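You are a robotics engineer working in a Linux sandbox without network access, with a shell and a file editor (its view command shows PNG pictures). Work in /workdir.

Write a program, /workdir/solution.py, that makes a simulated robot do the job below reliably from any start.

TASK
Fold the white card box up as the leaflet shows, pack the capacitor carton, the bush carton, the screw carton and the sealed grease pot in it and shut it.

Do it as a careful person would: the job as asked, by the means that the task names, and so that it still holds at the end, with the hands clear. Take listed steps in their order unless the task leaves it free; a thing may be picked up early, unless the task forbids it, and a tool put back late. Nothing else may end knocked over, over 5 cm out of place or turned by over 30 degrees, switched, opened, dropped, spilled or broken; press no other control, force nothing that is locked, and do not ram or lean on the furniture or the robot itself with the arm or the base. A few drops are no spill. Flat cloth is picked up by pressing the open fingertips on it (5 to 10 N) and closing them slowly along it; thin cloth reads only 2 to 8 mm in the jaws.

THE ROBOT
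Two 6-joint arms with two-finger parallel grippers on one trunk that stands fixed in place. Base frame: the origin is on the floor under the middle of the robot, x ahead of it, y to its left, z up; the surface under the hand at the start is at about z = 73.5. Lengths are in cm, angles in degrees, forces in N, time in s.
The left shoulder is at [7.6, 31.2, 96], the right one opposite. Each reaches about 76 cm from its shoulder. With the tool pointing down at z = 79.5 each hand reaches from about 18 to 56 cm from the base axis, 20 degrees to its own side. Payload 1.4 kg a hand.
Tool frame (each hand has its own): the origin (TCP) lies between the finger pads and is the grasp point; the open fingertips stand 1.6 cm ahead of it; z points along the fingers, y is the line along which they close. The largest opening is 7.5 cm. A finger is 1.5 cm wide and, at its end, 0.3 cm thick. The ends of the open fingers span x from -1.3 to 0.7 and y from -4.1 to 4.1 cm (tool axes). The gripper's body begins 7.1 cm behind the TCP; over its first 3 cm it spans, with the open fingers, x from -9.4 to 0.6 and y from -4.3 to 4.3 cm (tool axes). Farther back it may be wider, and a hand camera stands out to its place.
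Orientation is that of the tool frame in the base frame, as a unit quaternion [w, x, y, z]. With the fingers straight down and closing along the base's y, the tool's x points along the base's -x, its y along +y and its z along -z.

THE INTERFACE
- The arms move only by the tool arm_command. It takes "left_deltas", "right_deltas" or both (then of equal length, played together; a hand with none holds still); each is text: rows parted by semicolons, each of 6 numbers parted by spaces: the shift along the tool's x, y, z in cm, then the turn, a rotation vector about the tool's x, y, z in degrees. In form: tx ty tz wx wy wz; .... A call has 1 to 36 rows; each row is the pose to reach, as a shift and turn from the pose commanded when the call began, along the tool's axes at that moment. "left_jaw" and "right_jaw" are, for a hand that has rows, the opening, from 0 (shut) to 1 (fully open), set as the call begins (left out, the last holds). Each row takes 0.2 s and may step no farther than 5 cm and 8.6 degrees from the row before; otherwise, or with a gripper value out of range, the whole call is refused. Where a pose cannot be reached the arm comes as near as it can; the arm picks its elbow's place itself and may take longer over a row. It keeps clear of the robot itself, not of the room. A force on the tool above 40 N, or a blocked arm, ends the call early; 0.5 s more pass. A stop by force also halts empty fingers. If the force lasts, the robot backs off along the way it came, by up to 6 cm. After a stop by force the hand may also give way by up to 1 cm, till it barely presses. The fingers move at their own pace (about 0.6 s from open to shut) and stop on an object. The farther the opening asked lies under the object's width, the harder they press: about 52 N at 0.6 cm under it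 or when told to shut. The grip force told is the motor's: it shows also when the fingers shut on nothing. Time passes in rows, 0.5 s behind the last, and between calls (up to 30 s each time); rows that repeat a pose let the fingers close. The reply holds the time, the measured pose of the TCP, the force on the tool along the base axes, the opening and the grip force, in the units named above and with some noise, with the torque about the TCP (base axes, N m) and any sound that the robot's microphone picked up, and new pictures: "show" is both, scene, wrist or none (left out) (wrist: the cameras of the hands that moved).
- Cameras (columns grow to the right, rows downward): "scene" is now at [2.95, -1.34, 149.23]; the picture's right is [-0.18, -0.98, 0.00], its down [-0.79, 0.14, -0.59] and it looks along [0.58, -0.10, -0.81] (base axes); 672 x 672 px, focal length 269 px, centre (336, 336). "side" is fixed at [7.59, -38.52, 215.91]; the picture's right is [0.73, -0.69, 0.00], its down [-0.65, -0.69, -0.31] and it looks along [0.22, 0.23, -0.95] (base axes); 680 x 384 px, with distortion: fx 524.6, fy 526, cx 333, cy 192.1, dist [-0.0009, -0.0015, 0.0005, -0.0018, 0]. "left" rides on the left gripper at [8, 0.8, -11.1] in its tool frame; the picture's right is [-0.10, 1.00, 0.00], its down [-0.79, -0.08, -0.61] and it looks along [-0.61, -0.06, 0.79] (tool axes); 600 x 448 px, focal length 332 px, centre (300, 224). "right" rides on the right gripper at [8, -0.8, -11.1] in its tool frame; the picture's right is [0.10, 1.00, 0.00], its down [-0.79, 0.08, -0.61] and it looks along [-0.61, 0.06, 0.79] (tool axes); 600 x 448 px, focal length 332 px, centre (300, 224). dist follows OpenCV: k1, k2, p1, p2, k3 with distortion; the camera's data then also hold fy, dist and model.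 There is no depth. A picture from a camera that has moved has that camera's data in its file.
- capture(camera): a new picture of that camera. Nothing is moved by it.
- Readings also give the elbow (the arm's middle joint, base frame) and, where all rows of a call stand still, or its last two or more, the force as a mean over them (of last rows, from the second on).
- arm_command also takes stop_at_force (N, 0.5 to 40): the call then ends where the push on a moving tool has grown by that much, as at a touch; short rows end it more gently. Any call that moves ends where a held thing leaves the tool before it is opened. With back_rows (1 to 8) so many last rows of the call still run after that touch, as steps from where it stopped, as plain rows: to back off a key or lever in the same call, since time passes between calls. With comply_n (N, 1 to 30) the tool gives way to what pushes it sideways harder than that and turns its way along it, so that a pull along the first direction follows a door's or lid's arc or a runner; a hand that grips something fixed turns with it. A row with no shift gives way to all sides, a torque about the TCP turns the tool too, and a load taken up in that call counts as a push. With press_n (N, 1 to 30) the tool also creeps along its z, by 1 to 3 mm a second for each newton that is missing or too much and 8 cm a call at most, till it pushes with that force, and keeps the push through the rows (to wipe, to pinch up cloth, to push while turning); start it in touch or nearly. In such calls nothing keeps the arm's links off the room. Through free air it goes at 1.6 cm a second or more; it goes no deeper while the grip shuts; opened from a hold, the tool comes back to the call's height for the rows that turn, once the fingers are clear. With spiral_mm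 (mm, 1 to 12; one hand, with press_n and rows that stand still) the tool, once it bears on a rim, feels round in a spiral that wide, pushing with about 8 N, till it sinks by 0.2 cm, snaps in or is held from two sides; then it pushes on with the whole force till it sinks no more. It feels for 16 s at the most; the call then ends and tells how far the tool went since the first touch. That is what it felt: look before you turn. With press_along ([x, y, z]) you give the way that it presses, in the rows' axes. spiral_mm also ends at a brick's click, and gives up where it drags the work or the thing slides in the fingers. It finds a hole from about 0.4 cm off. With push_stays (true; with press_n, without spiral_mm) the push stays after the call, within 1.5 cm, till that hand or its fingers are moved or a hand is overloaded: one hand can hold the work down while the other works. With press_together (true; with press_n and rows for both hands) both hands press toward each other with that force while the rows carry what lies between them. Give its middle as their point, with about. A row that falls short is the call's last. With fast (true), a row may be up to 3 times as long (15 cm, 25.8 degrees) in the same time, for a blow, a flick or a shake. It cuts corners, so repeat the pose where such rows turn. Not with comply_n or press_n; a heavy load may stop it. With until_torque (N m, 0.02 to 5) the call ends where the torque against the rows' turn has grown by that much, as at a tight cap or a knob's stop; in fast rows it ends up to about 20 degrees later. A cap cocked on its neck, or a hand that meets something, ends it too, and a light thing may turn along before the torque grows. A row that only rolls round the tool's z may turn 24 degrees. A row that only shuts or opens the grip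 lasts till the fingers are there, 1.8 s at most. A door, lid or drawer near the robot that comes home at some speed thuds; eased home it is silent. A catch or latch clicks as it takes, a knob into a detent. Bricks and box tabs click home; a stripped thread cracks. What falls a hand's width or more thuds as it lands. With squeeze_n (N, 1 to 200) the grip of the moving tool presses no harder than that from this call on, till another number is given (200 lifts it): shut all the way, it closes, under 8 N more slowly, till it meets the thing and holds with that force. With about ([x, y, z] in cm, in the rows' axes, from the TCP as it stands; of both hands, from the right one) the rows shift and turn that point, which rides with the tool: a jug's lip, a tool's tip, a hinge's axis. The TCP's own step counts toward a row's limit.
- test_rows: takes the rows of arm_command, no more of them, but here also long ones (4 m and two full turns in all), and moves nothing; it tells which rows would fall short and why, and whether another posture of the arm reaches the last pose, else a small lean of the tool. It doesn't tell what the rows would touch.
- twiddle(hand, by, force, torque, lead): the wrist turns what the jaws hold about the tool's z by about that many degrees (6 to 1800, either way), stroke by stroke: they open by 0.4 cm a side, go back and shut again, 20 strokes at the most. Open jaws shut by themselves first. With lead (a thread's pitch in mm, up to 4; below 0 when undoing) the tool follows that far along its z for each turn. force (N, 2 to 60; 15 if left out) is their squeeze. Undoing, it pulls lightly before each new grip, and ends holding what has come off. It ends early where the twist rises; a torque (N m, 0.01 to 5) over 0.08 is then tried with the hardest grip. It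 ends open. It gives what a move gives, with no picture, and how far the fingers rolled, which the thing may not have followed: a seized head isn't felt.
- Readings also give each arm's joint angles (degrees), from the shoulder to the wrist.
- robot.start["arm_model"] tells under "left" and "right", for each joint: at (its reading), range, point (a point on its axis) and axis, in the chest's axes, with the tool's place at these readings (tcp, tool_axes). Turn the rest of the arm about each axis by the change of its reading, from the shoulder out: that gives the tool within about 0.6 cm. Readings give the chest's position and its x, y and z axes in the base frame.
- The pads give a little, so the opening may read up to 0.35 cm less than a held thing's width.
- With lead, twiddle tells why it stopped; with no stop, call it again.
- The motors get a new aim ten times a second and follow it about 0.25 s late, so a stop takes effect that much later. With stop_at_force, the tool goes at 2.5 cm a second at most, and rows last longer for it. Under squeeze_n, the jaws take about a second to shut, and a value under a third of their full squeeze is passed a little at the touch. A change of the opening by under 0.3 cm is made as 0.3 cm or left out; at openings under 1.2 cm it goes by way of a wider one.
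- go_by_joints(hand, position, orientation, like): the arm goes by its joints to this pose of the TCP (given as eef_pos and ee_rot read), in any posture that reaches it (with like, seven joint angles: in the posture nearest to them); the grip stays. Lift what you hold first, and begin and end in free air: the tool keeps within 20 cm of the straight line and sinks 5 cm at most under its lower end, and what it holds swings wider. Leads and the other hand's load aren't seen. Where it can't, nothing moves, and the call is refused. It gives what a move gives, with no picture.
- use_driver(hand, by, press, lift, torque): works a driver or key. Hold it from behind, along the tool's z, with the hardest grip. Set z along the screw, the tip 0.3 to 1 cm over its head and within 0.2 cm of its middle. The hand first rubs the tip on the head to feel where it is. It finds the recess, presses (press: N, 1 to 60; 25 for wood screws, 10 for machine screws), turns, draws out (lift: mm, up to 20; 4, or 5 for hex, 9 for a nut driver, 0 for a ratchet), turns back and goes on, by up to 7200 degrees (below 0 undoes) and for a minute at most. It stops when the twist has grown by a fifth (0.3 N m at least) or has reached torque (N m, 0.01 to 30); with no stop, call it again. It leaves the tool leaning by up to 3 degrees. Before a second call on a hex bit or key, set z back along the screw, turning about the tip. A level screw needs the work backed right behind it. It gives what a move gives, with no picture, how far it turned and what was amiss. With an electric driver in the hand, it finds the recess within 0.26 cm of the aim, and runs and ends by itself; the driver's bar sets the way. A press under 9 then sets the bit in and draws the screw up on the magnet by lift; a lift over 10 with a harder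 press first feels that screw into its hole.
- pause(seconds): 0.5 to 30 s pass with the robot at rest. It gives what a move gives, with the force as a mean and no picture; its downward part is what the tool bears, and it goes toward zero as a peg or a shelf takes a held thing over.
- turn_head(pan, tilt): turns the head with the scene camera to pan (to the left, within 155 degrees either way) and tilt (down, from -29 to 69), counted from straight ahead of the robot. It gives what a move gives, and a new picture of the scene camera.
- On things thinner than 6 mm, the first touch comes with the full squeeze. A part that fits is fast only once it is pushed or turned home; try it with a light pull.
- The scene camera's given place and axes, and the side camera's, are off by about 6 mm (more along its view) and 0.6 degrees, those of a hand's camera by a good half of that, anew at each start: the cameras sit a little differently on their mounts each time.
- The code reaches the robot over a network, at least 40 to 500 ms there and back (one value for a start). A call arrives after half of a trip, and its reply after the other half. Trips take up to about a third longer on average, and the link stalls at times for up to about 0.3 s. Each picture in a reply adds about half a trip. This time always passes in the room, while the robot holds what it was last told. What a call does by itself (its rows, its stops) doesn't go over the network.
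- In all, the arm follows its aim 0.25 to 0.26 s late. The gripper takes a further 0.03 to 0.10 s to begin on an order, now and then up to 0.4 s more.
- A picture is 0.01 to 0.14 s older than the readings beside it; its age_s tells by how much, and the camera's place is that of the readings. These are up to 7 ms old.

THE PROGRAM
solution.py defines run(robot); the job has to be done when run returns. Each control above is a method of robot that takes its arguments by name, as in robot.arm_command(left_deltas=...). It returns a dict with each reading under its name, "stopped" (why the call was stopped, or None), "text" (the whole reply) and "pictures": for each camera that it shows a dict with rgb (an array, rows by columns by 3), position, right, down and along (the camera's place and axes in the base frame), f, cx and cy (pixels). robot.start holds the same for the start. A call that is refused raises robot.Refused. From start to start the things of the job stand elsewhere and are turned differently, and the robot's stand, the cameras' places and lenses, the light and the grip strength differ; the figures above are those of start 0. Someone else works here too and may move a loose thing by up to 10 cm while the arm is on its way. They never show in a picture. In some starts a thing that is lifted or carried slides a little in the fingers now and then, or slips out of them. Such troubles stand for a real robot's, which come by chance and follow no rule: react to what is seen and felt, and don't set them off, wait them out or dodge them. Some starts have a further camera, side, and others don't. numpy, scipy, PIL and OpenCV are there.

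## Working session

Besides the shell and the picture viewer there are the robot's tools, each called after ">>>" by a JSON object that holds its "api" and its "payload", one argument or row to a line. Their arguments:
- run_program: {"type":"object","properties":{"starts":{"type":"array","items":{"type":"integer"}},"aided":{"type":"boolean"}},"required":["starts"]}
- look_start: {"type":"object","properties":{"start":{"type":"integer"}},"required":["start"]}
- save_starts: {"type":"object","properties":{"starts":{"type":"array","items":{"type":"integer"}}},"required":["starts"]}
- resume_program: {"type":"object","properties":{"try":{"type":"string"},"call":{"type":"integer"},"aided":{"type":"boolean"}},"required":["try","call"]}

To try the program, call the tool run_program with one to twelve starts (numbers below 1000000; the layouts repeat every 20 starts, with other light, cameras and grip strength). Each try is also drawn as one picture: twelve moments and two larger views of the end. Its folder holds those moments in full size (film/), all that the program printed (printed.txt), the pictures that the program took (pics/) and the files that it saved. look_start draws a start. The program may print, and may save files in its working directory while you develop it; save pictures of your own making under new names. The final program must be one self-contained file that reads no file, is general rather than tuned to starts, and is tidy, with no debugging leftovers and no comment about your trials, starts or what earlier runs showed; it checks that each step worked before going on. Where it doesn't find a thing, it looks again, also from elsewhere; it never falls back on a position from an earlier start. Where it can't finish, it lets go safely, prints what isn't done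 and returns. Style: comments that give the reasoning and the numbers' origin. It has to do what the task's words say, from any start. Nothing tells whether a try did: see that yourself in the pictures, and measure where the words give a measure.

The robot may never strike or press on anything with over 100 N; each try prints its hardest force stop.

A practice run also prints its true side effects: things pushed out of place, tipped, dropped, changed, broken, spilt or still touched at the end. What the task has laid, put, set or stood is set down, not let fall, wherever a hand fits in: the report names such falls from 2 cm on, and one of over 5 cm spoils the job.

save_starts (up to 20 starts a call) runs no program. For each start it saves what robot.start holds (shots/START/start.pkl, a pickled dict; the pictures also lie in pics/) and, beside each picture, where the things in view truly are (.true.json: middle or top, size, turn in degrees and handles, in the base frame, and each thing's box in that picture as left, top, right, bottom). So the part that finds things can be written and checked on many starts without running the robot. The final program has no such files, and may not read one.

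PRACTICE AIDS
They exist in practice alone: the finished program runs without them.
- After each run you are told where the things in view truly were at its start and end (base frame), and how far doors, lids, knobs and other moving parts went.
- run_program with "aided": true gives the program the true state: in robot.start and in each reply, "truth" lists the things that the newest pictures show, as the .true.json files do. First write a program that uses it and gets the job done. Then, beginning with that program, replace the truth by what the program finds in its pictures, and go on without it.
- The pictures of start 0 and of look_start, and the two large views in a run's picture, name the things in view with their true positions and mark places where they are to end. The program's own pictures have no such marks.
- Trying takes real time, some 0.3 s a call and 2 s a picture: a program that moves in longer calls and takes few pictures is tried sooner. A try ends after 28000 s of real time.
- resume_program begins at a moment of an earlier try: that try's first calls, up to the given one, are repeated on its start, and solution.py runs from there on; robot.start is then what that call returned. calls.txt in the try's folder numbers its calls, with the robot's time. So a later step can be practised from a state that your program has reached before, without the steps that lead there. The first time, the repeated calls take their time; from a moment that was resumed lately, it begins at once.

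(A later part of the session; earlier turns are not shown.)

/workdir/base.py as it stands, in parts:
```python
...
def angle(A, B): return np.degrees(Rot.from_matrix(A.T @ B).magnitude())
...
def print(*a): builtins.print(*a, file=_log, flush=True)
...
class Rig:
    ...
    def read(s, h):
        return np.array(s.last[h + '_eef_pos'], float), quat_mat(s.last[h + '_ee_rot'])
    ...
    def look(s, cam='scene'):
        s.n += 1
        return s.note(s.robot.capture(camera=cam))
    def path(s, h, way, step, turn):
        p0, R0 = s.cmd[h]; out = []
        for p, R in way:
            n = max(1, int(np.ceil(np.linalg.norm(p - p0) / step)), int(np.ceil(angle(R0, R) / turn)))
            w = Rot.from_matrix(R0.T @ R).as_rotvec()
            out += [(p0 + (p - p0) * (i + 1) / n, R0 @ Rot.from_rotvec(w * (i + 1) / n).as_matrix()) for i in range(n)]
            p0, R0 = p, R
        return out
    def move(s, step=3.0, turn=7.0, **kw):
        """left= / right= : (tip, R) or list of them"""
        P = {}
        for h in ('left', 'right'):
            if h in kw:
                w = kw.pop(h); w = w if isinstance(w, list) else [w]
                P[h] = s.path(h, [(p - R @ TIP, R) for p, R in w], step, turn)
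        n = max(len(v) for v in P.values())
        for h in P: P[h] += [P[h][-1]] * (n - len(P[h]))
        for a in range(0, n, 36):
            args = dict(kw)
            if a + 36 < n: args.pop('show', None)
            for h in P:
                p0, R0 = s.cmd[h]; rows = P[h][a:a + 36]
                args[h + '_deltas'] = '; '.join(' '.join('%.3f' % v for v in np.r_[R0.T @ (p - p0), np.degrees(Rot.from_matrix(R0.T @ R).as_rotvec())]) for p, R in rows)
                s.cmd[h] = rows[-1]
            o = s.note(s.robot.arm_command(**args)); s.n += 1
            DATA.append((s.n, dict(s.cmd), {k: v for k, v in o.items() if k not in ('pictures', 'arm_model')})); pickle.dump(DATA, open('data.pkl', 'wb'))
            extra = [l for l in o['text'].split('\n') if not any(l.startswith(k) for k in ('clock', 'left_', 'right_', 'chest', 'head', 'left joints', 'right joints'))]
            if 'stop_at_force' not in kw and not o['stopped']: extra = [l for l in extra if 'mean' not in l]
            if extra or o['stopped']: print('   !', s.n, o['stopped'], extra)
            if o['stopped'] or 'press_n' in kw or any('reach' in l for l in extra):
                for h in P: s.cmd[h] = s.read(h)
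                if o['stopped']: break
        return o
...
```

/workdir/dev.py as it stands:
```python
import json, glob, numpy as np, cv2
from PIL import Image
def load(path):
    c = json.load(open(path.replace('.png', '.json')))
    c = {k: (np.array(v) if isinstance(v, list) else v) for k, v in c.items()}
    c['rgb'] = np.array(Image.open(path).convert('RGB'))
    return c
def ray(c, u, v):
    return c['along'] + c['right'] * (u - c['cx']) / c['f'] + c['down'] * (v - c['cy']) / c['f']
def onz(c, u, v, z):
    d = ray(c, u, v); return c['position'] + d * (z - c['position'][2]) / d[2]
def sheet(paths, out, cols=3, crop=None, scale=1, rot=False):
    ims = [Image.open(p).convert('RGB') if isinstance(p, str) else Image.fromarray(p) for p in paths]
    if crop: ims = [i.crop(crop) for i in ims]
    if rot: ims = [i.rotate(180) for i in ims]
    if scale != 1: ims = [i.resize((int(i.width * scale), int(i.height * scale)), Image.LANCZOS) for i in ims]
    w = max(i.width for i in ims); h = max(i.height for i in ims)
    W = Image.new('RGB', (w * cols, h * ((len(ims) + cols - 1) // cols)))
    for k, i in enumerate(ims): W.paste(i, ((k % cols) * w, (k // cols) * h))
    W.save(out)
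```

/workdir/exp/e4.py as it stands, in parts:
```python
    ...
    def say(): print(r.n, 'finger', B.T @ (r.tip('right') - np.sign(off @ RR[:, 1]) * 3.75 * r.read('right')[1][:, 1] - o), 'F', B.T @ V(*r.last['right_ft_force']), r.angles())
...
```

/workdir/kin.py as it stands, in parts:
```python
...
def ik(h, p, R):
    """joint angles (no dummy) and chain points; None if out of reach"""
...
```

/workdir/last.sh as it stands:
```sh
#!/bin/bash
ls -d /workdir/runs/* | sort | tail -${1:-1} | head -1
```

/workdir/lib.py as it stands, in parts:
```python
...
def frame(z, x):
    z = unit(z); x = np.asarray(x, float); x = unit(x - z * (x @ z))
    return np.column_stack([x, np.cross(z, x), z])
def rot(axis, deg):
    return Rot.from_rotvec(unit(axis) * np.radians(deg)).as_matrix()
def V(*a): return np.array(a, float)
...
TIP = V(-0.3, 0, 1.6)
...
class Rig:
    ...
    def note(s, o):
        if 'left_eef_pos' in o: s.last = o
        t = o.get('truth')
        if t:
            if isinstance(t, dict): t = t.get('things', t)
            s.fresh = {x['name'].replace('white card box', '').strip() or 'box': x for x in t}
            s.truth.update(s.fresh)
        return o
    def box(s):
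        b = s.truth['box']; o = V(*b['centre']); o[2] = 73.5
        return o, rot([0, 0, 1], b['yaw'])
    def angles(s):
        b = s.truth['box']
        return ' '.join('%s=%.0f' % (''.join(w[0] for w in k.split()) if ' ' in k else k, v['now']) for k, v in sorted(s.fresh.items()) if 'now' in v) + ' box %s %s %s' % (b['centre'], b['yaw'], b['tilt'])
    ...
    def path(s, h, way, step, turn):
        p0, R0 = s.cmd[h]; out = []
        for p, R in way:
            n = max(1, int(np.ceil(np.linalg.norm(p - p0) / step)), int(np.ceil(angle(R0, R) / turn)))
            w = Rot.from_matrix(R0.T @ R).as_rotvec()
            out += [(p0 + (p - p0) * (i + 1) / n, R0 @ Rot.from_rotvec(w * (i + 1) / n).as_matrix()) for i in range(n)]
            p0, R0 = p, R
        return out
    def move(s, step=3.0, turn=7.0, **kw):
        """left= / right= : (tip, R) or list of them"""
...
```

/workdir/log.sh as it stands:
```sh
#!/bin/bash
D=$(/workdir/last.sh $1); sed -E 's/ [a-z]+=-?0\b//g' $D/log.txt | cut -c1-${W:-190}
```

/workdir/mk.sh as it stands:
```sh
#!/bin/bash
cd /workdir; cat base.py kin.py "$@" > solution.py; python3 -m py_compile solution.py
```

View /workdir/tmp/a.png

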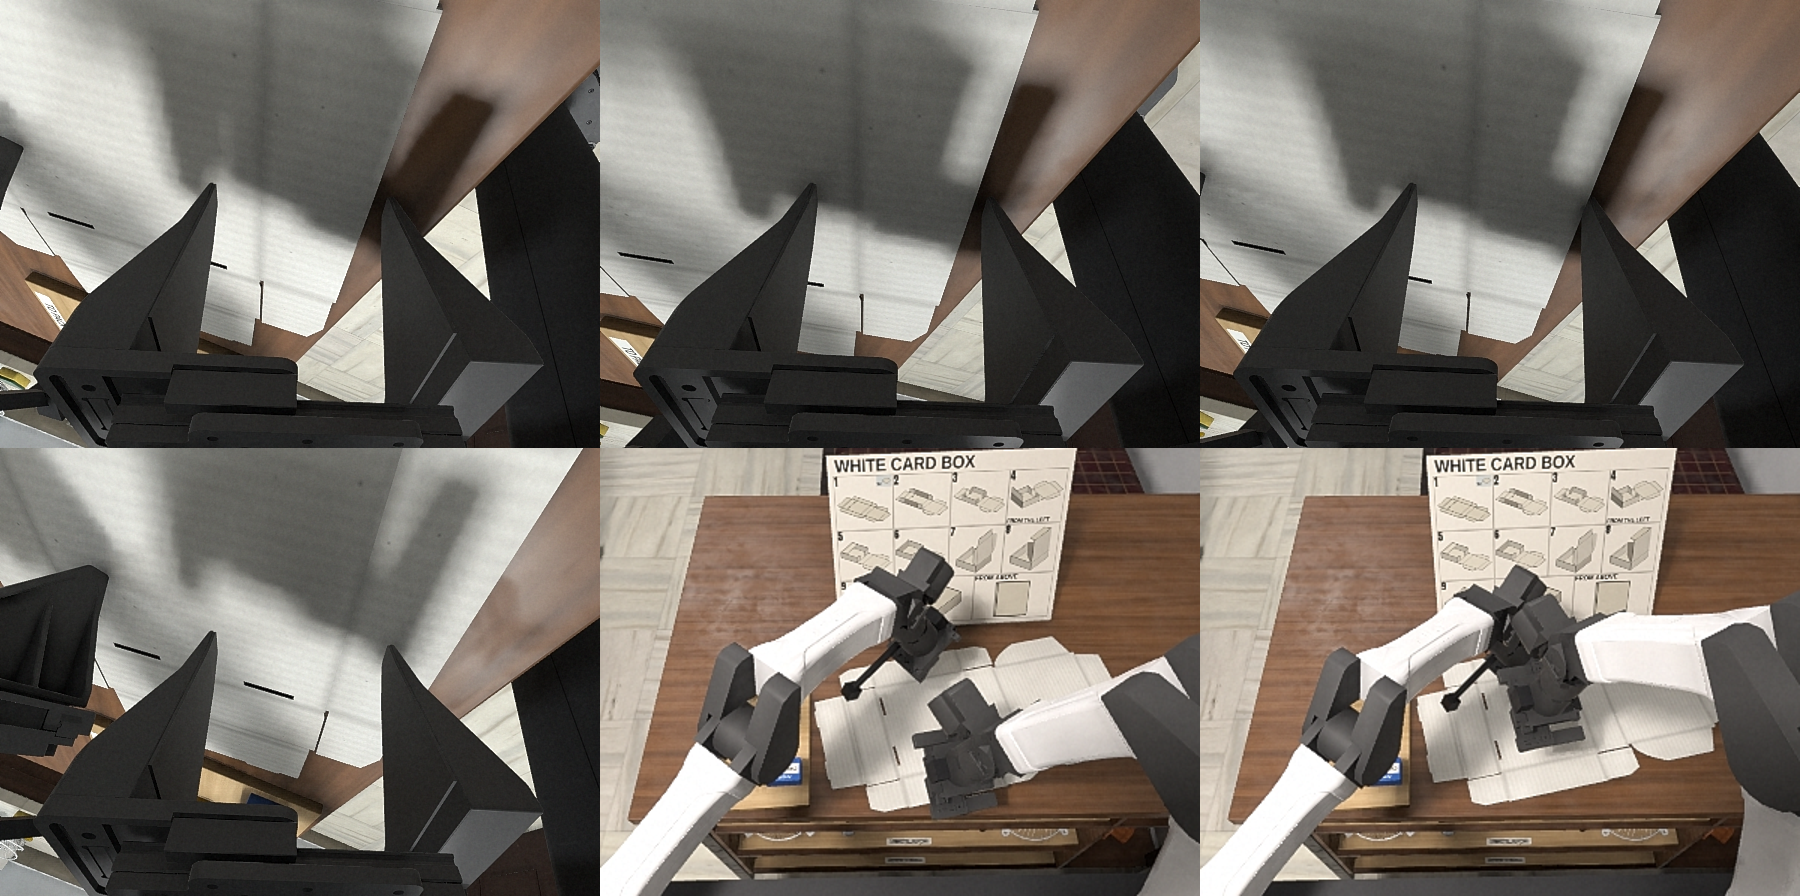

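```bash
cd /workdir; cat > exp/e5.py <<'E'
def run(robot):
    r = Rig(robot); o, B = r.box(); X, Y, Z = B.T
    W = lambda *a: o + B @ V(*a)
    RL = frame(-Z + 0.55 * Y - 0.2 * X, -Y + .5 * X)
    r.move(left=(W(0, -12, 15), RL), right=(V(22, -35, 92), frame(-Z, V(-1, 0, 0))), left_jaw=0, right_jaw=0)
    r.move(left=(W(0, 0, 2), RL), show='scene')
    r.move(left=(W(0, 0, -0.5), RL), step=.3); r.say('left'); print(r.angles())
    r.move(left=(W(0, 0, -0.5) + V(-12, -2, 0), RL), step=.5); r.say('left'); print(r.angles())
    r.move(left=(W(0, 0, -0.5) + V(-10.5, -2, 0), RL), step=.5); r.say('left'); print(r.angles())
    o, B = r.box(); X, Y, Z = B.T
    r.move(left=(W(0, 0, 3), RL), step=.5); r.say('left'); print(r.angles())
    o, B = r.box(); X, Y, Z = B.T
    r.move(left=[(W(-3, -7, 3), RL), (W(-3, -7, 1), RL)], show='scene')
    r.move(left=(W(-3, -7, -0.7), RL), step=.3); r.say('left'); print(r.angles())
    def pose(a, rad=4.2, lean=None):
        a = np.radians(a)
        lean = np.radians(40 if lean is None else lean)
        R = frame(-Z * np.cos(lean) - X * np.sin(lean) - 0.35 * Y, Y)
        return W(9.15 + rad * np.cos(a) + .5 * np.sin(a), 3, 0.15 + rad * np.sin(a) - .5 * np.cos(a)), R
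    print([ik('right', p - R @ TIP, R)[0] for p, R in (pose(-10), pose(90, lean=30))])
    p, R = pose(-15)
    r.move(right=[(p + 3 * X + 8 * Z, R), (p + 3 * X, R), (p, R)], show='both'); r.say('right')
    for a in (0, 10, 20, 30):
        r.move(right=pose(a), step=.3); r.say('right', a); print(r.angles())
    r.move(right=pose(-10), step=.3); r.say('right', 'back'); print(r.angles())
    for a in (20, 40, 60):
        r.move(right=pose(a), step=.3); r.say('right', a); print(r.angles())
    r.move(right=[pose(30), pose(-10)], step=.3); r.say('right', 'back'); print(r.angles())
    for a in (20, 40, 60, 75, 90):
        r.move(right=pose(a), step=.3); r.say('right', a); print(r.angles())
    r.move(right=[pose(60), pose(30), pose(0)], step=.3, show='both'); r.say('right', 'back'); print(r.angles())
    r.move(right=[pose(30), pose(60), pose(90)], step=.5)
    for a in (105, 120, 135):
        r.move(right=pose(a), step=.3); r.say('right', a); print(r.angles())
    r.move(right=[pose(90), pose(60), pose(30)], step=.3, show='both'); r.say('right', 'back'); print(r.angles())
    r.note(robot.pause(seconds=20)); print(r.angles())
E
./mk.sh exp/e5.py
```

```text
(no output)
```

>>> {"api": "run_program", "payload": {
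  "starts": [7],
  "aided": true
}}

```text
start 7: the program crashed; ended at 25 s after 11 calls; force stops 0; side effects: kitbox is still touched; picture: runs/009_start7/film.png
truly, at the start (base frame, cm): white card box middle [45.7, -11.3, 73.6], turned -168.0 degrees; capacitor carton middle [35.4, 13.9, 75.8], turned 93.0 degrees; white card box inside top [45.8, -11.5, 73.8], turned -168.0 degrees; bush carton middle [41.1, 21.1, 75.7], turned 93.0 degrees; screw carton middle [46.4, 14.4, 75.6], turned 93.0 degrees; sealed grease pot middle [51.1, 21.6, 75.7], turned 93.0 degrees; spares board middle [42.8, 17.7, 74.1], turned 93.0 degrees; white card box right front ear middle [31.8, -2.8, 73.6], turned to -0.0 degrees (shut 90.0, open 0.0); white card box right side middle [34.2, -13.8, 73.6], turned to 0.0 degrees (shut 90.0, open 0.0); white card box inner wall middle [42.1, 5.5, 73.6], turned to -0.0 degrees (shut 90.0, open 0.0); white card box wall top middle [42.7, 2.7, 73.6], turned to -0.0 degrees (shut 90.0, open 0.0); white card box front wall middle [43.3, -0.3, 73.6], turned to -0.0 degrees (shut 90.0, open 0.0); white card box right back ear middle [36.6, -24.8, 73.6], turned to 0.0 degrees (shut 90.0, open 0.0); white card box left front ear middle [54.9, 2.2, 73.6], turned to -0.0 degrees (shut 90.0, open 0.0); white card box back wall middle [48.1, -22.4, 73.6], turned to -0.0 degrees (shut 90.0, open 0.0); white card box left side middle [57.3, -8.8, 73.6], turned to 0.0 degrees (shut 90.0, open 0.0)
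truly, at the end (base frame, cm): white card box middle [38.6, -13.9, 73.6], turned -163.0 degrees; capacitor carton middle [35.4, 13.9, 75.8], turned 93.0 degrees; white card box inside top [38.7, -14.1, 73.8], turned -163.0 degrees; bush carton middle [41.1, 21.1, 75.7], turned 93.0 degrees; screw carton middle [46.4, 14.4, 75.6], turned 93.0 degrees; sealed grease pot middle [51.1, 21.6, 75.7], turned 93.0 degrees; white card box front wall middle [35.2, -3.1, 73.7], turned to 0.0 degrees (shut 90.0, open 0.0); white card box wall top middle [34.4, -0.3, 73.7], turned to -0.0 degrees (shut 90.0, open 0.0); white card box inner wall middle [33.5, 2.5, 73.7], turned to -0.0 degrees (shut 90.0, open 0.0); white card box left front ear middle [46.5, 0.3, 73.7], turned to 0.0 degrees (shut 90.0, open 0.0); white card box left side middle [49.9, -10.4, 73.7], turned to 0.0 degrees (shut 90.0, open 0.0); white card box right back ear middle [30.7, -28.2, 73.7], turned to 0.0 degrees (shut 90.0, open 0.0); white card box right side middle [27.3, -17.4, 73.7], turned to 0.0 degrees (shut 90.0, open 0.0); white card box right front ear middle [24.0, -6.7, 73.7], turned to 0.0 degrees (shut 90.0, open 0.0); white card box back wall middle [42.0, -24.8, 73.7], turned to -0.0 degrees (shut 90.0, open 0.0); white card box right lid wing middle [35.0, -38.6, 73.7], turned to 0.0 degrees (shut 90.0, open 0.0)
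truly, parts that move: white card box right front ear turns from 90 (shut) to 0 (open) degrees: -0 at the start, -0 to -0 on the way, 0 at the end; white card box right side turns from 90 (shut) to 0 (open) degrees: 0 at the start, 0 to 0 on the way, 0 at the end; white card box inner wall turns from 90 (shut) to 0 (open) degrees: -0 at the start, -0 to -0 on the way, -0 at the end; white card box wall top turns from 90 (shut) to 0 (open) degrees: -0 at the start, -0 to -0 on the way, -0 at the end; white card box front wall turns from 90 (shut) to 0 (open) degrees: -0 at the start, -0 to -0 on the way, 0 at the end; white card box right back ear turns from 90 (shut) to 0 (open) degrees: 0 at the start, 0 to 0 on the way, 0 at the end; white card box left front ear turns from 90 (shut) to 0 (open) degrees: -0 at the start, -0 to -0 on the way, 0 at the end; white card box back wall turns from 90 (shut) to 0 (open) degrees: -0 at the start, -0 to -0 on the way, -0 at the end
Traceback (most recent call last):
  File "solution.py", line 144, in run
    r.move(right=pose(a), step=.3); r.say('right', a); print(r.angles())
    ~~~~~~^^^^^^^^^^^^^^^^^^^^^^^^
  File "solution.py", line 72, in move
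    o = s.note(s.robot.arm_command(**args)); s.n += 1
               ~~~~~~~~~~~~~~~~~~~^^^^^^^^
Refused: row 1 steps farther than a row can; nothing moved
```

```bash
cd /workdir; ./log.sh | paste -sd' ' | sed -E 's/ ([0-9]+ [a-z0-9]* [lr] tip)/\n\1/g' | cut -c1-260
```

```text
3  l tip [ 0.1  -0.03  0.39] cmd [ 0.15 -0.24 -0.5 ] F [ 3.07 -5.76 13.9 ] dR 0.4 open 0.0 bw=0 box [45.9, -11.5, 73.6] -168.0 0
4  l tip [ 2.67 -0.14  0.6 ] cmd [ 4.41 -1.66 -0.5 ] F [-3.54  1.08  5.5 ] dR 5.1 open 0.0 bw=0 box [38.4, -13.6, 73.6] -163.0 0
5  l tip [ 2.5 -0.2  0.5] cmd [ 2.97 -1.22 -0.5 ] F [ 1.8  -5.05 11.4 ] dR 2.7 open 0.0 bw=0 box [38.4, -13.6, 73.6] -163.0 0
6  l tip [0.01 0.11 3.03] cmd [0. 0. 3.] F [ 2.   -4.06  0.3 ] dR 0.3 open 0.0 bw=0 box [38.4, -13.6, 73.7] -163.0 0
8  l tip [-3.1  -7.06  0.25] cmd [-2.9  -7.35 -0.7 ] F [ 4.93 -9.87 22.  ] dR 0.6 open 0.0 bw=-0 box [38.6, -13.9, 73.6] -163.0 0 [array([  22.65,   63.23,  182.13, -106.71,   74.39,  -85.51]), array([ 20.57,  -2.44, 167.34, -15.92,  72.52, -86.76])]    ! 9 No
9  r tip [17.68  5.79  9.52] cmd [17.68  5.79  9.52] F [0.66 1.47 2.6 ] dR 0.0 open 0.0    ! 10 None ["right hand out of reach, approached as far as the arm can: row 2 (row 2: the arm would meet the robot's body; short by 0.4 cm and 1.0 degrees)"]
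```

```bash
cd /workdir; python3 - <<'E'
s=open('base.py').read()
s=s.replace("int(np.ceil(angle(R0, R) / turn)))","int(np.ceil(angle(R0, R) / turn)))")
s=s.replace("""            if o['stopped'] or 'press_n' in kw or any('reach' in l for l in extra):
                for h in P: s.cmd[h] = s.read(h)
                if o['stopped']: break""","""            if o['stopped'] or 'press_n' in kw or any('reach' in l for l in extra):
                for h in P: s.cmd[h] = s.read(h)
                break""")
s=s.replace("extra = [l for l in o['text'].split('\\n') if not any(l.startswith(k) for k in ('clock',","extra = [l for l in o['text'].split('\\n') if not any(l.startswith(k) for k in ('stops so far', 'clock',")
open('base.py','w').write(s)
E
cat > exp/e5.py <<'E'
def run(robot):
    r = Rig(robot); r.look(); o, B = r.box(); X, Y, Z = B.T
    W = lambda *a: o + B @ V(*a)
    def pose(a, rad=4.2, lean=40):
        a = np.radians(a); lean = np.radians(lean)
        R = frame(-Z * np.cos(lean) - X * np.sin(lean) + 0.45 * Y, -Y)
        return W(9.15 + rad * np.cos(a) + .5 * np.sin(a), -3, 0.15 + rad * np.sin(a) - .5 * np.cos(a)), R
    RR = frame(-Z - 0.4 * Y + .1 * X, Y)
    p, R = pose(-20)
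    r.move(left=(p + 3 * X + 8 * Z, R))
    r.move(right=[(W(-4, 7, 8), RR), (W(-4, 7, 1), RR)], show='scene')
    r.move(right=(W(-4, 7, -0.2), RR), step=.3); r.say('right'); print(r.angles())
    r.move(left=[(p + 3 * X, R), (p, R)], show='both'); r.say('left')
    def go(*A, **k):
        r.move(left=[pose(a) for a in A], step=.3, **k); print(r.n, A, B.T @ V(*r.last['left_ft_force']), ik('left', *r.cmd['left'])[0][3:] - ik('left', *r.read('left'))[0][3:], r.angles())
    for a in (0, 10, 20, 30): go(a)
    go(-15)
    for a in (20, 40, 60): go(a)
    go(30, -10)
    for a in (20, 40, 60, 75, 90): go(a)
    go(60, 30, 0, show='both')
    go(30, 60, 90)
    for a in (105, 120, 135): go(a)
    go(90, 60, 30, show='both')
    r.note(robot.pause(seconds=20)); print(r.angles())
E
./mk.sh exp/e5.py
```

```text
(no output)
```

>>> {"api": "resume_program", "payload": {
  "try": "009_start7",
  "call": 6,
  "aided": true
}}

```text
start 7: the program ran to its end; ended at 74 s after 26 calls; force stops 0; side effects: kitbox is still touched; picture: runs/010_start7/film.png
truly, at the start (base frame, cm): white card box middle [45.7, -11.3, 73.6], turned -168.0 degrees; capacitor carton middle [35.4, 13.9, 75.8], turned 93.0 degrees; white card box inside top [45.8, -11.5, 73.8], turned -168.0 degrees; bush carton middle [41.1, 21.1, 75.7], turned 93.0 degrees; screw carton middle [46.4, 14.4, 75.6], turned 93.0 degrees; sealed grease pot middle [51.1, 21.6, 75.7], turned 93.0 degrees; spares board middle [42.8, 17.7, 74.1], turned 93.0 degrees; white card box right front ear middle [31.8, -2.8, 73.6], turned to -0.0 degrees (shut 90.0, open 0.0); white card box right side middle [34.2, -13.8, 73.6], turned to 0.0 degrees (shut 90.0, open 0.0); white card box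 inner wall middle [42.1, 5.5, 73.6], turned to -0.0 degrees (shut 90.0, open 0.0); white card box wall top middle [42.7, 2.7, 73.6], turned to -0.0 degrees (shut 90.0, open 0.0); white card box front wall middle [43.3, -0.3, 73.6], turned to -0.0 degrees (shut 90.0, open 0.0); white card box right back ear middle [36.6, -24.8, 73.6], turned to 0.0 degrees (shut 90.0, open 0.0); white card box left front ear middle [54.9, 2.2, 73.6], turned to -0.0 degrees (shut 90.0, open 0.0); white card box back wall middle [48.1, -22.4, 73.6], turned to -0.0 degrees (shut 90.0, open 0.0); white card box left side middle [57.3, -8.8, 73.6], turned to 0.0 degrees (shut 90.0, open 0.0)
truly, at the end (base frame, cm): white card box middle [38.3, -13.6, 73.6], turned -163.0 degrees; capacitor carton middle [35.4, 13.9, 75.8], turned 93.0 degrees; white card box inside top [38.4, -13.7, 73.8], turned -163.0 degrees; bush carton middle [41.1, 21.1, 75.7], turned 93.0 degrees; screw carton middle [46.4, 14.4, 75.6], turned 93.0 degrees; sealed grease pot middle [51.1, 21.6, 75.7], turned 93.0 degrees; white card box back wall middle [41.7, -24.4, 73.6], turned to 0.0 degrees (shut 90.0, open 0.0); white card box right side middle [27.1, -17.1, 73.7], turned to 0.0 degrees (shut 90.0, open 0.0); white card box left back ear middle [53.0, -20.8, 73.7], turned to 0.0 degrees (shut 90.0, open 0.0); white card box right front ear middle [23.7, -6.4, 73.7], turned to 0.0 degrees (shut 90.0, open 0.0); white card box left side middle [49.6, -10.0, 73.7], turned to 0.0 degrees (shut 90.0, open 0.0); white card box front wall middle [35.0, -2.8, 73.7], turned to 0.0 degrees (shut 90.0, open 0.0); white card box lid middle [45.0, -34.7, 73.7], turned to -0.0 degrees (shut 90.0, open 0.0); white card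 box right back ear middle [30.5, -27.8, 73.7], turned to 0.0 degrees (shut 90.0, open 0.0); white card box left lid wing middle [55.3, -31.8, 73.7], turned to 0.0 degrees (shut 90.0, open 0.0); white card box wall top middle [34.1, 0.1, 73.7], turned to -0.0 degrees (shut 90.0, open 0.0)
truly, parts that move: white card box right front ear turns from 90 (shut) to 0 (open) degrees: -0 at the start, -0 to -0 on the way, 0 at the end; white card box right side turns from 90 (shut) to 0 (open) degrees: 0 at the start, 0 to 0 on the way, 0 at the end; white card box inner wall turns from 90 (shut) to 0 (open) degrees: -0 at the start, -0 to -0 on the way, -0 at the end; white card box wall top turns from 90 (shut) to 0 (open) degrees: -0 at the start, -0 to -0 on the way, -0 at the end; white card box front wall turns from 90 (shut) to 0 (open) degrees: -0 at the start, -0 to -0 on the way, 0 at the end; white card box right back ear turns from 90 (shut) to 0 (open) degrees: 0 at the start, 0 to 0 on the way, 0 at the end; white card box left front ear turns from 90 (shut) to 0 (open) degrees: -0 at the start, -0 to -0 on the way, 0 at the end; white card box back wall turns from 90 (shut) to 0 (open) degrees: -0 at the start, -0 to -0 on the way, 0 at the end
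```

```bash
cd /workdir; ./log.sh
```

```text
   ! 2 None ["left hand out of reach, approached as far as the arm can: row 6 (row 6: the arm would meet the robot's body; short by 1.5 cm and 4.0 degrees)"]
4  r tip [-4.21  6.77  0.44] cmd [-4.   7.  -0.2] F [ 0.23  0.77 10.6 ] dR 0.3 open 0.0
bw=0 box [38.4, -13.6, 73.6] -163.0 0
   ! 5 None ["left hand out of reach, approached as far as the arm can: row 1 (row 1: the arm would meet the robot's body; short by 2.7 cm and 4.0 degrees)"]
5  l tip [11.95 -2.37  5.59] cmd [11.95 -2.37  5.59] F [-1.12 -1.96  0.9 ] dR 0.0 open 0.0
   ! 6 None ["left hand out of reach, approached as far as the arm can: row 1 (row 1: the arm would meet the robot's body; short by 0.4 cm and 0.0 degrees)"]
6 (0,) [-2.75 -6.27  1.4 ] [0. 0. 0.] box [38.4, -13.6, 73.6] -163.0 0
   ! 7 None ["left hand out of reach, approached as far as the arm can: row 2 (row 2: the arm would meet the robot's body; short by 0.5 cm and 1.0 degrees)"]
7 (10,) [-1.71 -3.55  0.3 ] [0. 0. 0.] box [38.4, -13.6, 73.6] -163.0 0
   ! 8 None ["left hand out of reach, approached as far as the arm can: row 1 (row 1: the arm would meet the robot's body; short by 0.3 cm and 1.0 degrees)"]
8 (20,) [-2.47 -2.59  1.  ] [0. 0. 0.] box [38.4, -13.6, 73.6] -163.0 0
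   ! 9 None ["left hand out of reach, approached as far as the arm can: row 2 (row 2: the arm would meet the robot's body; short by 0.6 cm and 2.0 degrees)"]
9 (30,) [-1.71 -2.51  0.7 ] [0. 0. 0.] box [38.4, -13.6, 73.6] -163.0 0
   ! 10 None ["left hand out of reach, approached as far as the arm can: row 2 (row 2: the arm would meet the robot's body; short by 0.6 cm and 1.0 degrees)"]
10 (-15,) [-1.77 -2.7   1.5 ] [0. 0. 0.] box [38.4, -13.6, 73.6] -163.0 0
   ! 11 None ["left hand out of reach, approached as far as the arm can: row 1 (row 1: the arm would meet the robot's body; short by 0.3 cm and 1.0 degrees)"]
11 (20,) [-1.4  -2.19  1.4 ] [0. 0. 0.] box [38.4, -13.6, 73.6] -163.0 0
   ! 12 None ["left hand out of reach, approached as far as the arm can: row 1 (row 1: the arm would meet the robot's body; short by 0.3 cm and 1.0 degrees)"]
12 (40,) [-1.37 -1.05  1.  ] [0. 0. 0.] box [38.4, -13.6, 73.6] -163.0 0
   ! 13 None ["left hand out of reach, approached as far as the arm can: row 2 (row 2: the arm would meet the robot's body; short by 0.5 cm and 3.0 degrees)"]
13 (60,) [-1.78 -1.03  1.1 ] [0. 0. 0.] box [38.4, -13.6, 73.6] -163.0 0
   ! 14 None ["left hand out of reach, approached as far as the arm can: row 2 (row 2: the arm would meet the robot's body; short by 0.5 cm and 1.0 degrees)"]
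14 (30, -10) [-2.34 -1.48  0.7 ] [0. 0. 0.] box [38.4, -13.6, 73.6] -163.0 0
   ! 15 None ["left hand out of reach, approached as far as the arm can: row 1 (row 1: the arm would meet the robot's body; short by 0.3 cm and 1.0 degrees)"]
15 (20,) [-1.81 -2.16  1.3 ] [0. 0. 0.] box [38.4, -13.6, 73.6] -163.0 0
   ! 16 None ["left hand out of reach, approached as far as the arm can: row 1 (row 1: the arm would meet the robot's body; short by 0.3 cm and 1.0 degrees)"]
16 (40,) [-1.33 -1.27  1.5 ] [0. 0. 0.] box [38.4, -13.6, 73.6] -163.0 0
   ! 17 None ["left hand out of reach, approached as far as the arm can: row 2 (row 2: the arm would meet the robot's body; short by 0.6 cm and 3.0 degrees)"]
17 (60,) [-1.47 -1.75  1.  ] [0. 0. 0.] box [38.4, -13.6, 73.6] -163.0 0
   ! 18 None ["left hand out of reach, approached as far as the arm can: row 2 (row 2: the arm would meet the robot's body; short by 0.5 cm and 3.0 degrees)"]
18 (75,) [-1.54 -0.26  3.2 ] [0. 0. 0.] box [38.4, -13.6, 73.6] -163.0 0
19 (90,) [-0.31 -1.37  2.7 ] [-0.94  0.04 -1.1 ] box [38.4, -13.6, 73.6] -163.0 0
   ! 20 None ["left hand out of reach, approached as far as the arm can: row 6 (row 6: the arm would meet the robot's body; short by 0.4 cm and 0.0 degrees)"]
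20 (60, 30, 0) [-3.88 -2.79  2.6 ] [0. 0. 0.] box [38.4, -13.6, 73.6] -163.0 0
   ! 21 None ["left hand out of reach, approached as far as the arm can: row 1 (row 1: the arm would meet the robot's body; short by 0.3 cm and 0.0 degrees)"]
21 (30, 60, 90) [-3.42 -3.66  1.6 ] [0. 0. 0.] box [38.4, -13.6, 73.6] -163.0 0
22 (105,) [ 0.15  1.52 -0.8 ] [-0.24 -0.09 -0.62] box [38.4, -13.6, 73.6] -163.0 0
23 (120,) [ 1.13 -0.76  1.9 ] [-0.11 -0.06 -0.58] box [38.4, -13.6, 73.6] -163.0 0
24 (135,) [0.49 0.58 1.4 ] [-0.23 -0.05 -0.54] box [38.3, -13.6, 73.6] -163.0 0
   ! 25 None ["left hand out of reach, approached as far as the arm can: row 16 (row 16: the arm would meet the robot's body; short by 0.3 cm and 0.0 degrees)"]
25 (90, 60, 30) [-2.36 -1.89  3.5 ] [0. 0. 0.] box [38.3, -13.6, 73.6] -163.0 0
bw=0 box [38.3, -13.6, 73.6] -163.0 0
```

```bash
cd /workdir; cat >> dev.py <<'E'
def top(c, s=4, X=(0, 90), Y=(-65, 45), z=73.6):
    ys, xs = np.meshgrid(np.arange(Y[1], Y[0], -1 / s), np.arange(X[1], X[0], -1 / s))
    P = np.stack([xs, ys, xs * 0 + z], -1) - c['position']
    d = P @ c['along']; u = P @ c['right'] / d * c['f'] + c['cx']; v = P @ c['down'] / d * c['f'] + c['cy']
    return cv2.remap(c['rgb'], u.astype('f'), v.astype('f'), cv2.INTER_CUBIC)
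def truth(i):
    T = {}
    for f in glob.glob(f'shots/{i}/pics/*.true.json'):
        for t in json.load(open(f))['things']: T[t['name']] = t
    return T
E
python3 -c "
from dev import *
ims=[]
for i in range(20):
    im=top(load(f'shots/{i}/pics/000_scene.png'),s=3.6,X=(5,85)).copy()
    for x in range(10,90,10): cv2.line(im,(0,int((85-x)*3.6)),(8,int((85-x)*3.6)),(255,255,0)); cv2.putText(im,str(x),(9,int((85-x)*3.6)+4),0,.35,(255,255,0))
    for y in range(-60,50,20): cv2.putText(im,str(y),(int((45-y)*3.6)-8,284),0,.35,(255,255,0))
    b=truth(i)['white card box']; a=np.radians(b['yaw']); R=np.array([[np.cos(a),-np.sin(a)],[np.sin(a),np.cos(a)]])
    P=np.array([(8.8,-19.8),(8.8,-14.2),(14.5,-14.2),(14.5,14.2),(13,27.5),(7,34.4)]); P=np.vstack([P,(P*[-1,1])[::-1]])@R.T+b['centre'][:2]
    cv2.polylines(im,[np.c_[(45-P[:,1])*3.6,(85-P[:,0])*3.6].astype(np.int32)],True,(0,255,0))
    cv2.putText(im,str(i),(340,20),0,.7,(0,255,255),2)
    ims.append(im)
sheet(ims,'tmp/a.png',4)
"
```

```text
(no output)
```

View /workdir/tmp/a.png

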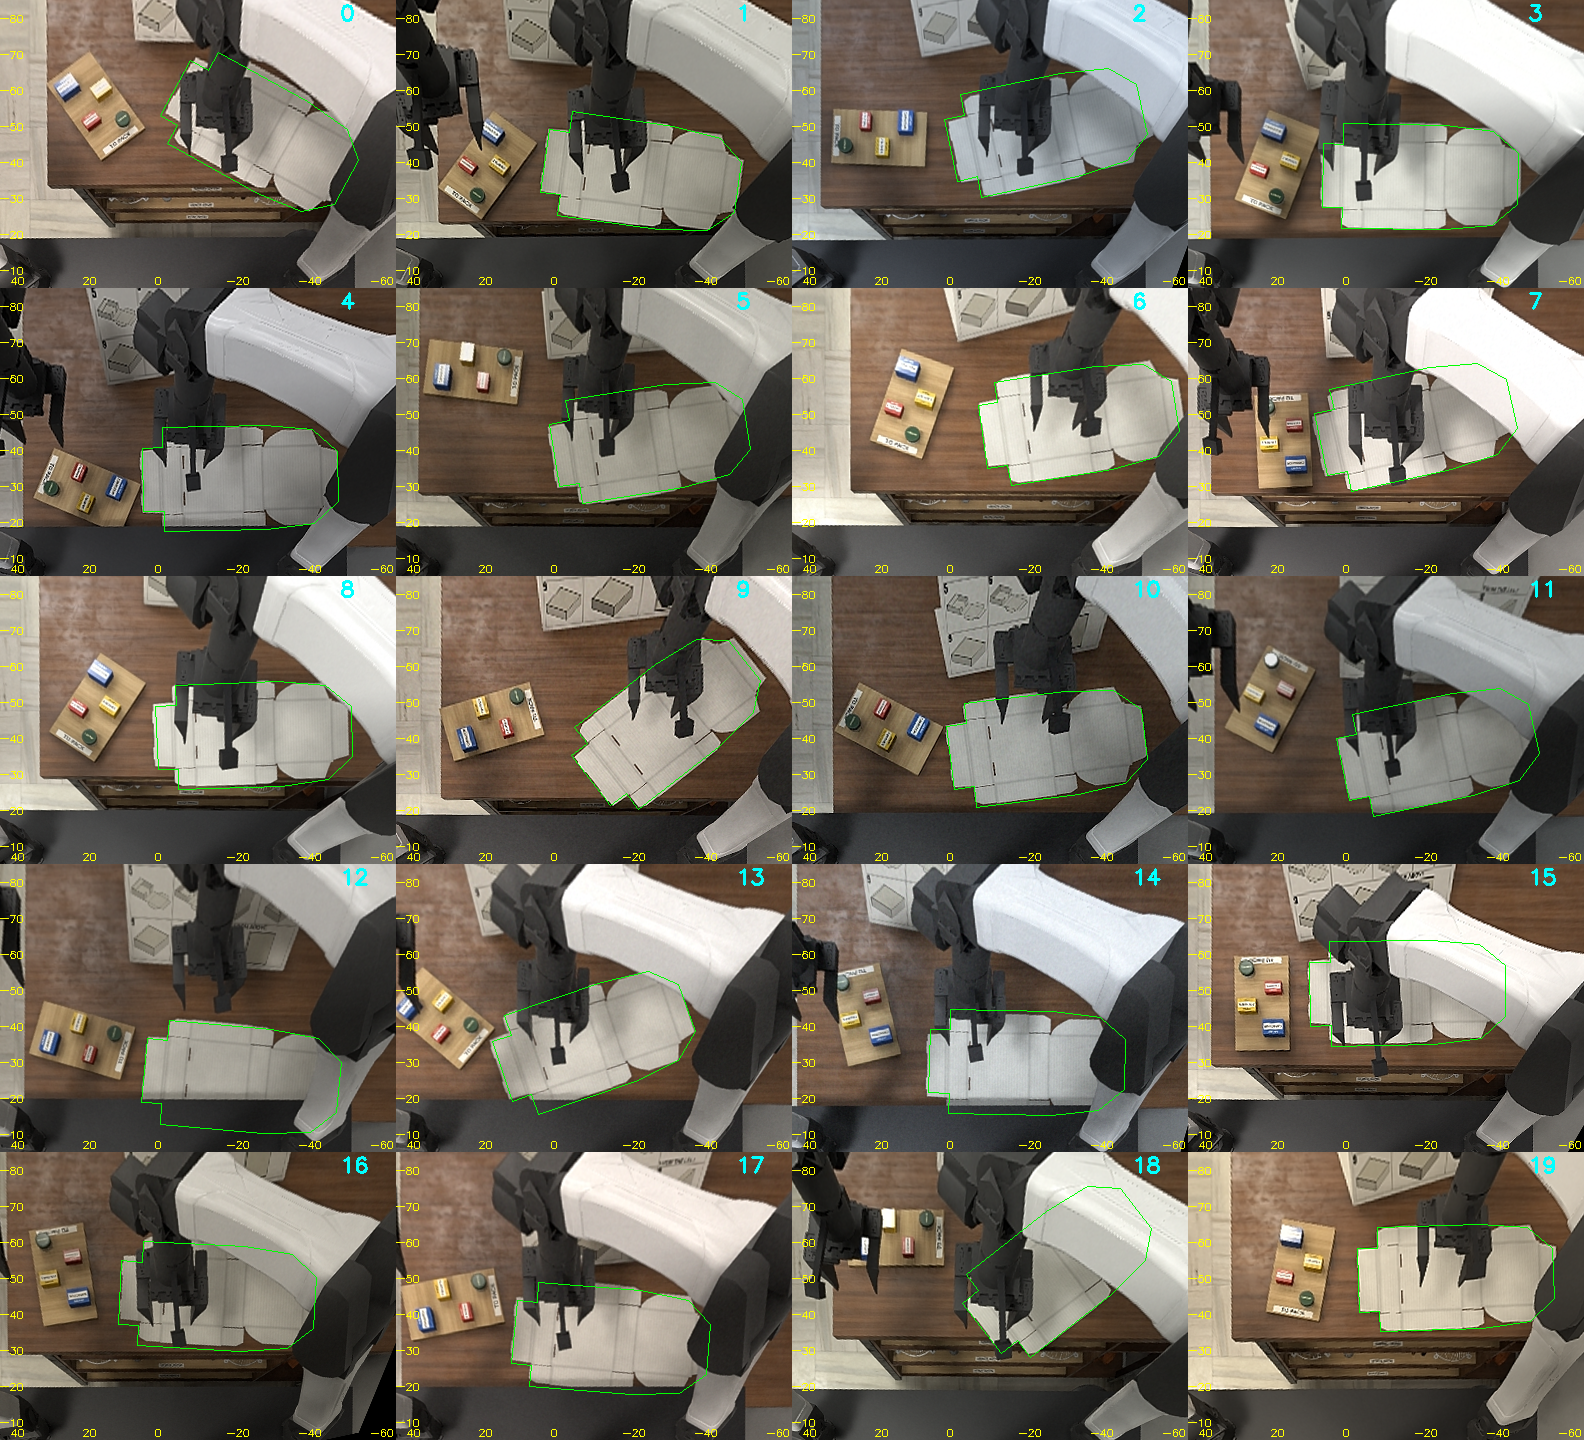

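```bash
cd /workdir
cat > model.py <<'E'
TABLE = 73.5
T = 0.28
def mirrored(half):
    return half + [(-x, y) for x, y in half[::-1]]
def build_panels():
    P = {}
    def add(name, parent, pivot, axis, outline):
        pts = np.array(outline, float)
        if np.sum(pts[:, 0] * np.roll(pts[:, 1], -1) - pts[:, 1] * np.roll(pts[:, 0], -1)) < 0:
            pts = pts[::-1]
        P[name] = dict(parent=parent, pivot=V(*pivot, T / 2), axis=V(*axis, 0), outline=pts)
    add('floor', None, (0, 0), (1, 0), mirrored([(9.15, -8.65), (9.15, 8.65)]))
    add('front', 'floor', (0, -8.65), (-1, 0), mirrored([(9.0, -13.97), (9.0, -8.65)]))
    add('top', 'front', (0, -13.97), (-1, 0), mirrored([(8.85, -14.64), (8.85, -13.97)]))
    add('inner', 'top', (0, -14.64), (-1, 0), mirrored([(3.4, -19.6), (3.4, -19.85), (6.6, -19.85), (6.6, -19.6), (8.85, -19.6), (8.85, -14.64)]))
    add('back', 'floor', (0, 8.65), (1, 0), mirrored([(9.0, 8.65), (9.0, 13.9)]))
    add('lid', 'back', (0, 13.9), (1, 0), mirrored([(8.75, 13.9), (8.75, 30.1)]))
    add('flap', 'lid', (0, 30.1), (1, 0), mirrored([(8.3, 30.1), (7.2, 34.7)]))
    for s, n in ((1, 'near'), (-1, 'far')):
        m = lambda pts: [(s * x, y) for x, y in pts]
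        add(n, 'floor', (9.15 * s, 0), (0, -s), m([(9.15, -8.33), (14.5, -8.33), (14.5, 8.33), (9.15, 8.33)]))
        for e, k in ((-1, ' front'), (1, ' back')):
            add(n + k, n, (11.9 * s, 8.33 * e), (e, 0), m([(x, y * e) for x, y in [(9.35, 8.33), (14.3, 8.33), (14.3, 12.2), (13.3, 14.2), (9.35, 14.2)]]))
        add(n + ' wing', 'lid', (8.75 * s, 22), (0, -s), m([(8.75, 14.5), (9.6, 14.5), (11.2, 16.0), (13.2, 19.5), (13.2, 27.7), (8.75, 29.4)]))
    return P
PANELS = build_panels()
def panel_poses(angles):
    out = {}
    for n, p in PANELS.items():
        if p['parent'] is None:
            out[n] = (np.eye(3), np.zeros(3)); continue
        R0, t0 = out[p['parent']]; R = rot(p['axis'], angles.get(n, 0.0))
        out[n] = (R0 @ R, t0 + R0 @ (p['pivot'] - R @ p['pivot']))
    return out
E
cat > tmp/v1.py <<'E'
import sys; sys.path.insert(0,'.')
exec(open('lib.py').read()); exec(open('model.py').read())
from dev import load, sheet, Image, glob
from scipy.optimize import least_squares
def outer_samples():
    S=[]
    for n,p in PANELS.items():
        o=p['outline']
        for a,b in zip(o,np.roll(o,-1,0)):
            L=np.linalg.norm(b-a); d=(b-a)/L; nn=V(d[1],-d[0])
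            for t in np.arange(.35,L-.3,.4):
                q=a+d*t
                if any(cv2.pointPolygonTest(k['outline'].astype('f'),tuple(q+nn*.5),False)>=0 for k in PANELS.values()): continue
                S.append((*q,*d,*nn))
    return np.array(S)
S=outer_samples()
def fitflat(c,o,yaw,verbose=False):
    B=rot([0,0,1],yaw); Rc=B.T@np.column_stack([c['right'],c['down'],c['along']]); pc=B.T@(c['position']-o)
    im=cv2.GaussianBlur(c['rgb'].astype('f'),(0,0),.7)+4
    chroma=np.log(im[...,0]/im[...,2]); F=np.log(im[...,2]); lum=im[...,2]
    def proj(P,x):
        Q=(P-pc-x[:3])@(Rot.from_rotvec(x[3:]).as_matrix()@Rc); return Q[:,:2]/Q[:,2:]*c['f']+[c['cx'],c['cy']],Q[:,2]
    x=np.zeros(6)
    for rng in (40,30,20,12,6,4,3):
        facing=((pc+x[:3])[:2]-S[:,:2])*S[:,4:6]
        P=np.c_[S[:,:2],np.where(facing.sum(1)>0,0,T)]
        u,z=proj(P,x); t=proj(P+np.c_[S[:,2:4],0*z]*.1,x)[0]-u; t/=np.linalg.norm(t,axis=1)[:,None]; n=np.c_[-t[:,1],t[:,0]]
        n*=np.sign(((proj(P+np.c_[S[:,4:6],0*z]*.1,x)[0]-u)*n).sum(1))[:,None]
        k=np.arange(-rng-4,rng+4.1,.5); G=u[:,None]+n[:,None]*k[:,None]
        g=lambda I:cv2.remap(I,G[...,0].astype('f'),G[...,1].astype('f'),cv2.INTER_LINEAR,borderValue=np.nan)
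        L,C=g(lum),g(chroma)
        gr=L[:,7:-9]-L[:,9:-7]; ok=(C[:,16:]-C[:,:-16]>.18)&(C[:,:-16]<.2)&(L[:,:-16]>60)&(L[:,:-16]>L[:,16:]*1.2)
        gr=np.where(ok,np.nan_to_num(gr),0); j=gr.argmax(1); good=(gr.max(1)>6)&(z>3)
        tgt=u+n*k[8:-8][j][:,None]
        f=lambda x:np.r_[((proj(P[good],x)[0]-tgt[good])*n[good]).sum(1),x[:3]*.3,x[3:]*3]
        x=least_squares(f,x,loss='soft_l1',f_scale=max(.5,rng/8)).x
    res=f(x)[:-6]
    return pc+x[:3],Rot.from_rotvec(x[3:]).as_matrix()@Rc,x,res,P[good],z[good]
def rect(c,pc,Rc,s=25,X=(-16,16),Y=(-22,37)):
    ys,xs=np.meshgrid(np.arange(Y[0],Y[1],1/s),np.arange(X[0],X[1],1/s))
    Q=(np.stack([xs,ys,xs*0+T],-1)-pc)@Rc; u=Q[...,:2]/Q[...,2:]*c['f']+[c['cx'],c['cy']]; u[Q[...,2]<0]=-1
    im=cv2.remap(c['rgb'],u[...,0].astype('f'),u[...,1].astype('f'),cv2.INTER_CUBIC)
    for p in PANELS.values(): cv2.polylines(im,[(np.c_[p['outline'][:,1]-Y[0],p['outline'][:,0]-X[0]]*s*16).astype(np.int32)],True,(0,0,255),1,cv2.LINE_AA,4)
    return im
if __name__=='__main__':
  for f in sorted(glob.glob('runs/006_start7/pics/*right.png')):
    c=load(f); pc,Rc,x,res,P,z=fitflat(c,V(45.7,-11.3,73.5),-168)
    print(f[-13:],x[:3],np.degrees(x[3:]),len(res),np.median(abs(res)).round(2),pc)
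E
python3 tmp/v1.py
```

```text
000_right.png [ 0.38  0.31 -0.83] [ 1.07 -0.35  0.12] 265 0.02 [26.12 -9.26 35.09]
002_right.png [-0.4   0.59 -0.24] [ 0.43 -1.86  0.2 ] 113 0.02 [-1.19 14.83 12.87]
010_right.png [-0.35  0.59  0.01] [ 0.46 -1.55 -0.12] 110 0.02 [-1.05 14.76 10.55]
013_right.png [-0.46  0.75 -0.03] [ 0.51 -1.11 -0.27] 110 0.06 [-0.33 14.83 10.54]
019_right.png [-0.24  0.52 -0.04] [ 0.4  -1.75  0.03] 111 0.04 [-1.7  14.71 10.52]
024_right.png [-0.33  0.29 -0.12] [-0.07 -1.53  0.12] 111 0.04 [-1.08 15.52  9.73]
029_right.png [-0.34  0.95  0.05] [ 0.87 -1.58 -0.41] 111 0.02 [-0.93 13.92 11.35]
032_right.png [-0.52  0.53  0.04] [ 1.21 -1.52 -0.06] 112 0.04 [14.74 14.83 16.19]
033_right.png [-0.61  0.47 -0.04] [ 1.84 -1.24 -0.09] 95 0.42 [ 8.67  1.68 22.07]
034_right.png [-0.71  0.67 -0.25] [ 0.63 -1.8  -0.07] 146 0.04 [-1.34 11.87 29.95]
036_right.png [-0.6   0.16 -0.48] [-0.66 -1.84 -0.2 ] 205 0.02 [-1.17 31.45 24.93]
037_right.png [-0.76  0.06 -0.45] [-0.07 -1.95 -0.22] 208 0.05 [-6.88 25.02 22.96]
038_right.png [-0.12 -0.13  0.05] [ 0.99 -1.73 -0.97] 130 0.05 [ 3.78 11.07 20.49]
040_right.png [-0.7  0.7 -0.3] [ 1.18 -1.91 -0.38] 120 0.03 [ 8.51 11.92 18.83]
041_right.png [-0.68  0.44 -0.17] [ 0.52 -1.26 -0.01] 99 0.05 [-0.18 11.48 19.48]
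043_right.png [-0.68  0.42 -0.27] [ 0.34 -1.75  0.32] 129 0.03 [ 3.2  15.14 13.15]
```

```bash
cd /workdir; cat > tmp/v2.py <<'E'
import sys; sys.path.insert(0,'tmp')
from v1 import *
ims=[]
for f in ('006_start7/pics/036_right','006_start7/pics/000_right'):
    c=load(f'runs/{f}.png'); pc,Rc,x,res,P,z=fitflat(c,V(45.7,-11.3,73.5),-168); ims.append(rect(c,pc,Rc,s=24))
sheet(ims,'tmp/a.png',1)
E
python3 tmp/v2.py
```

```text
(no output)
```

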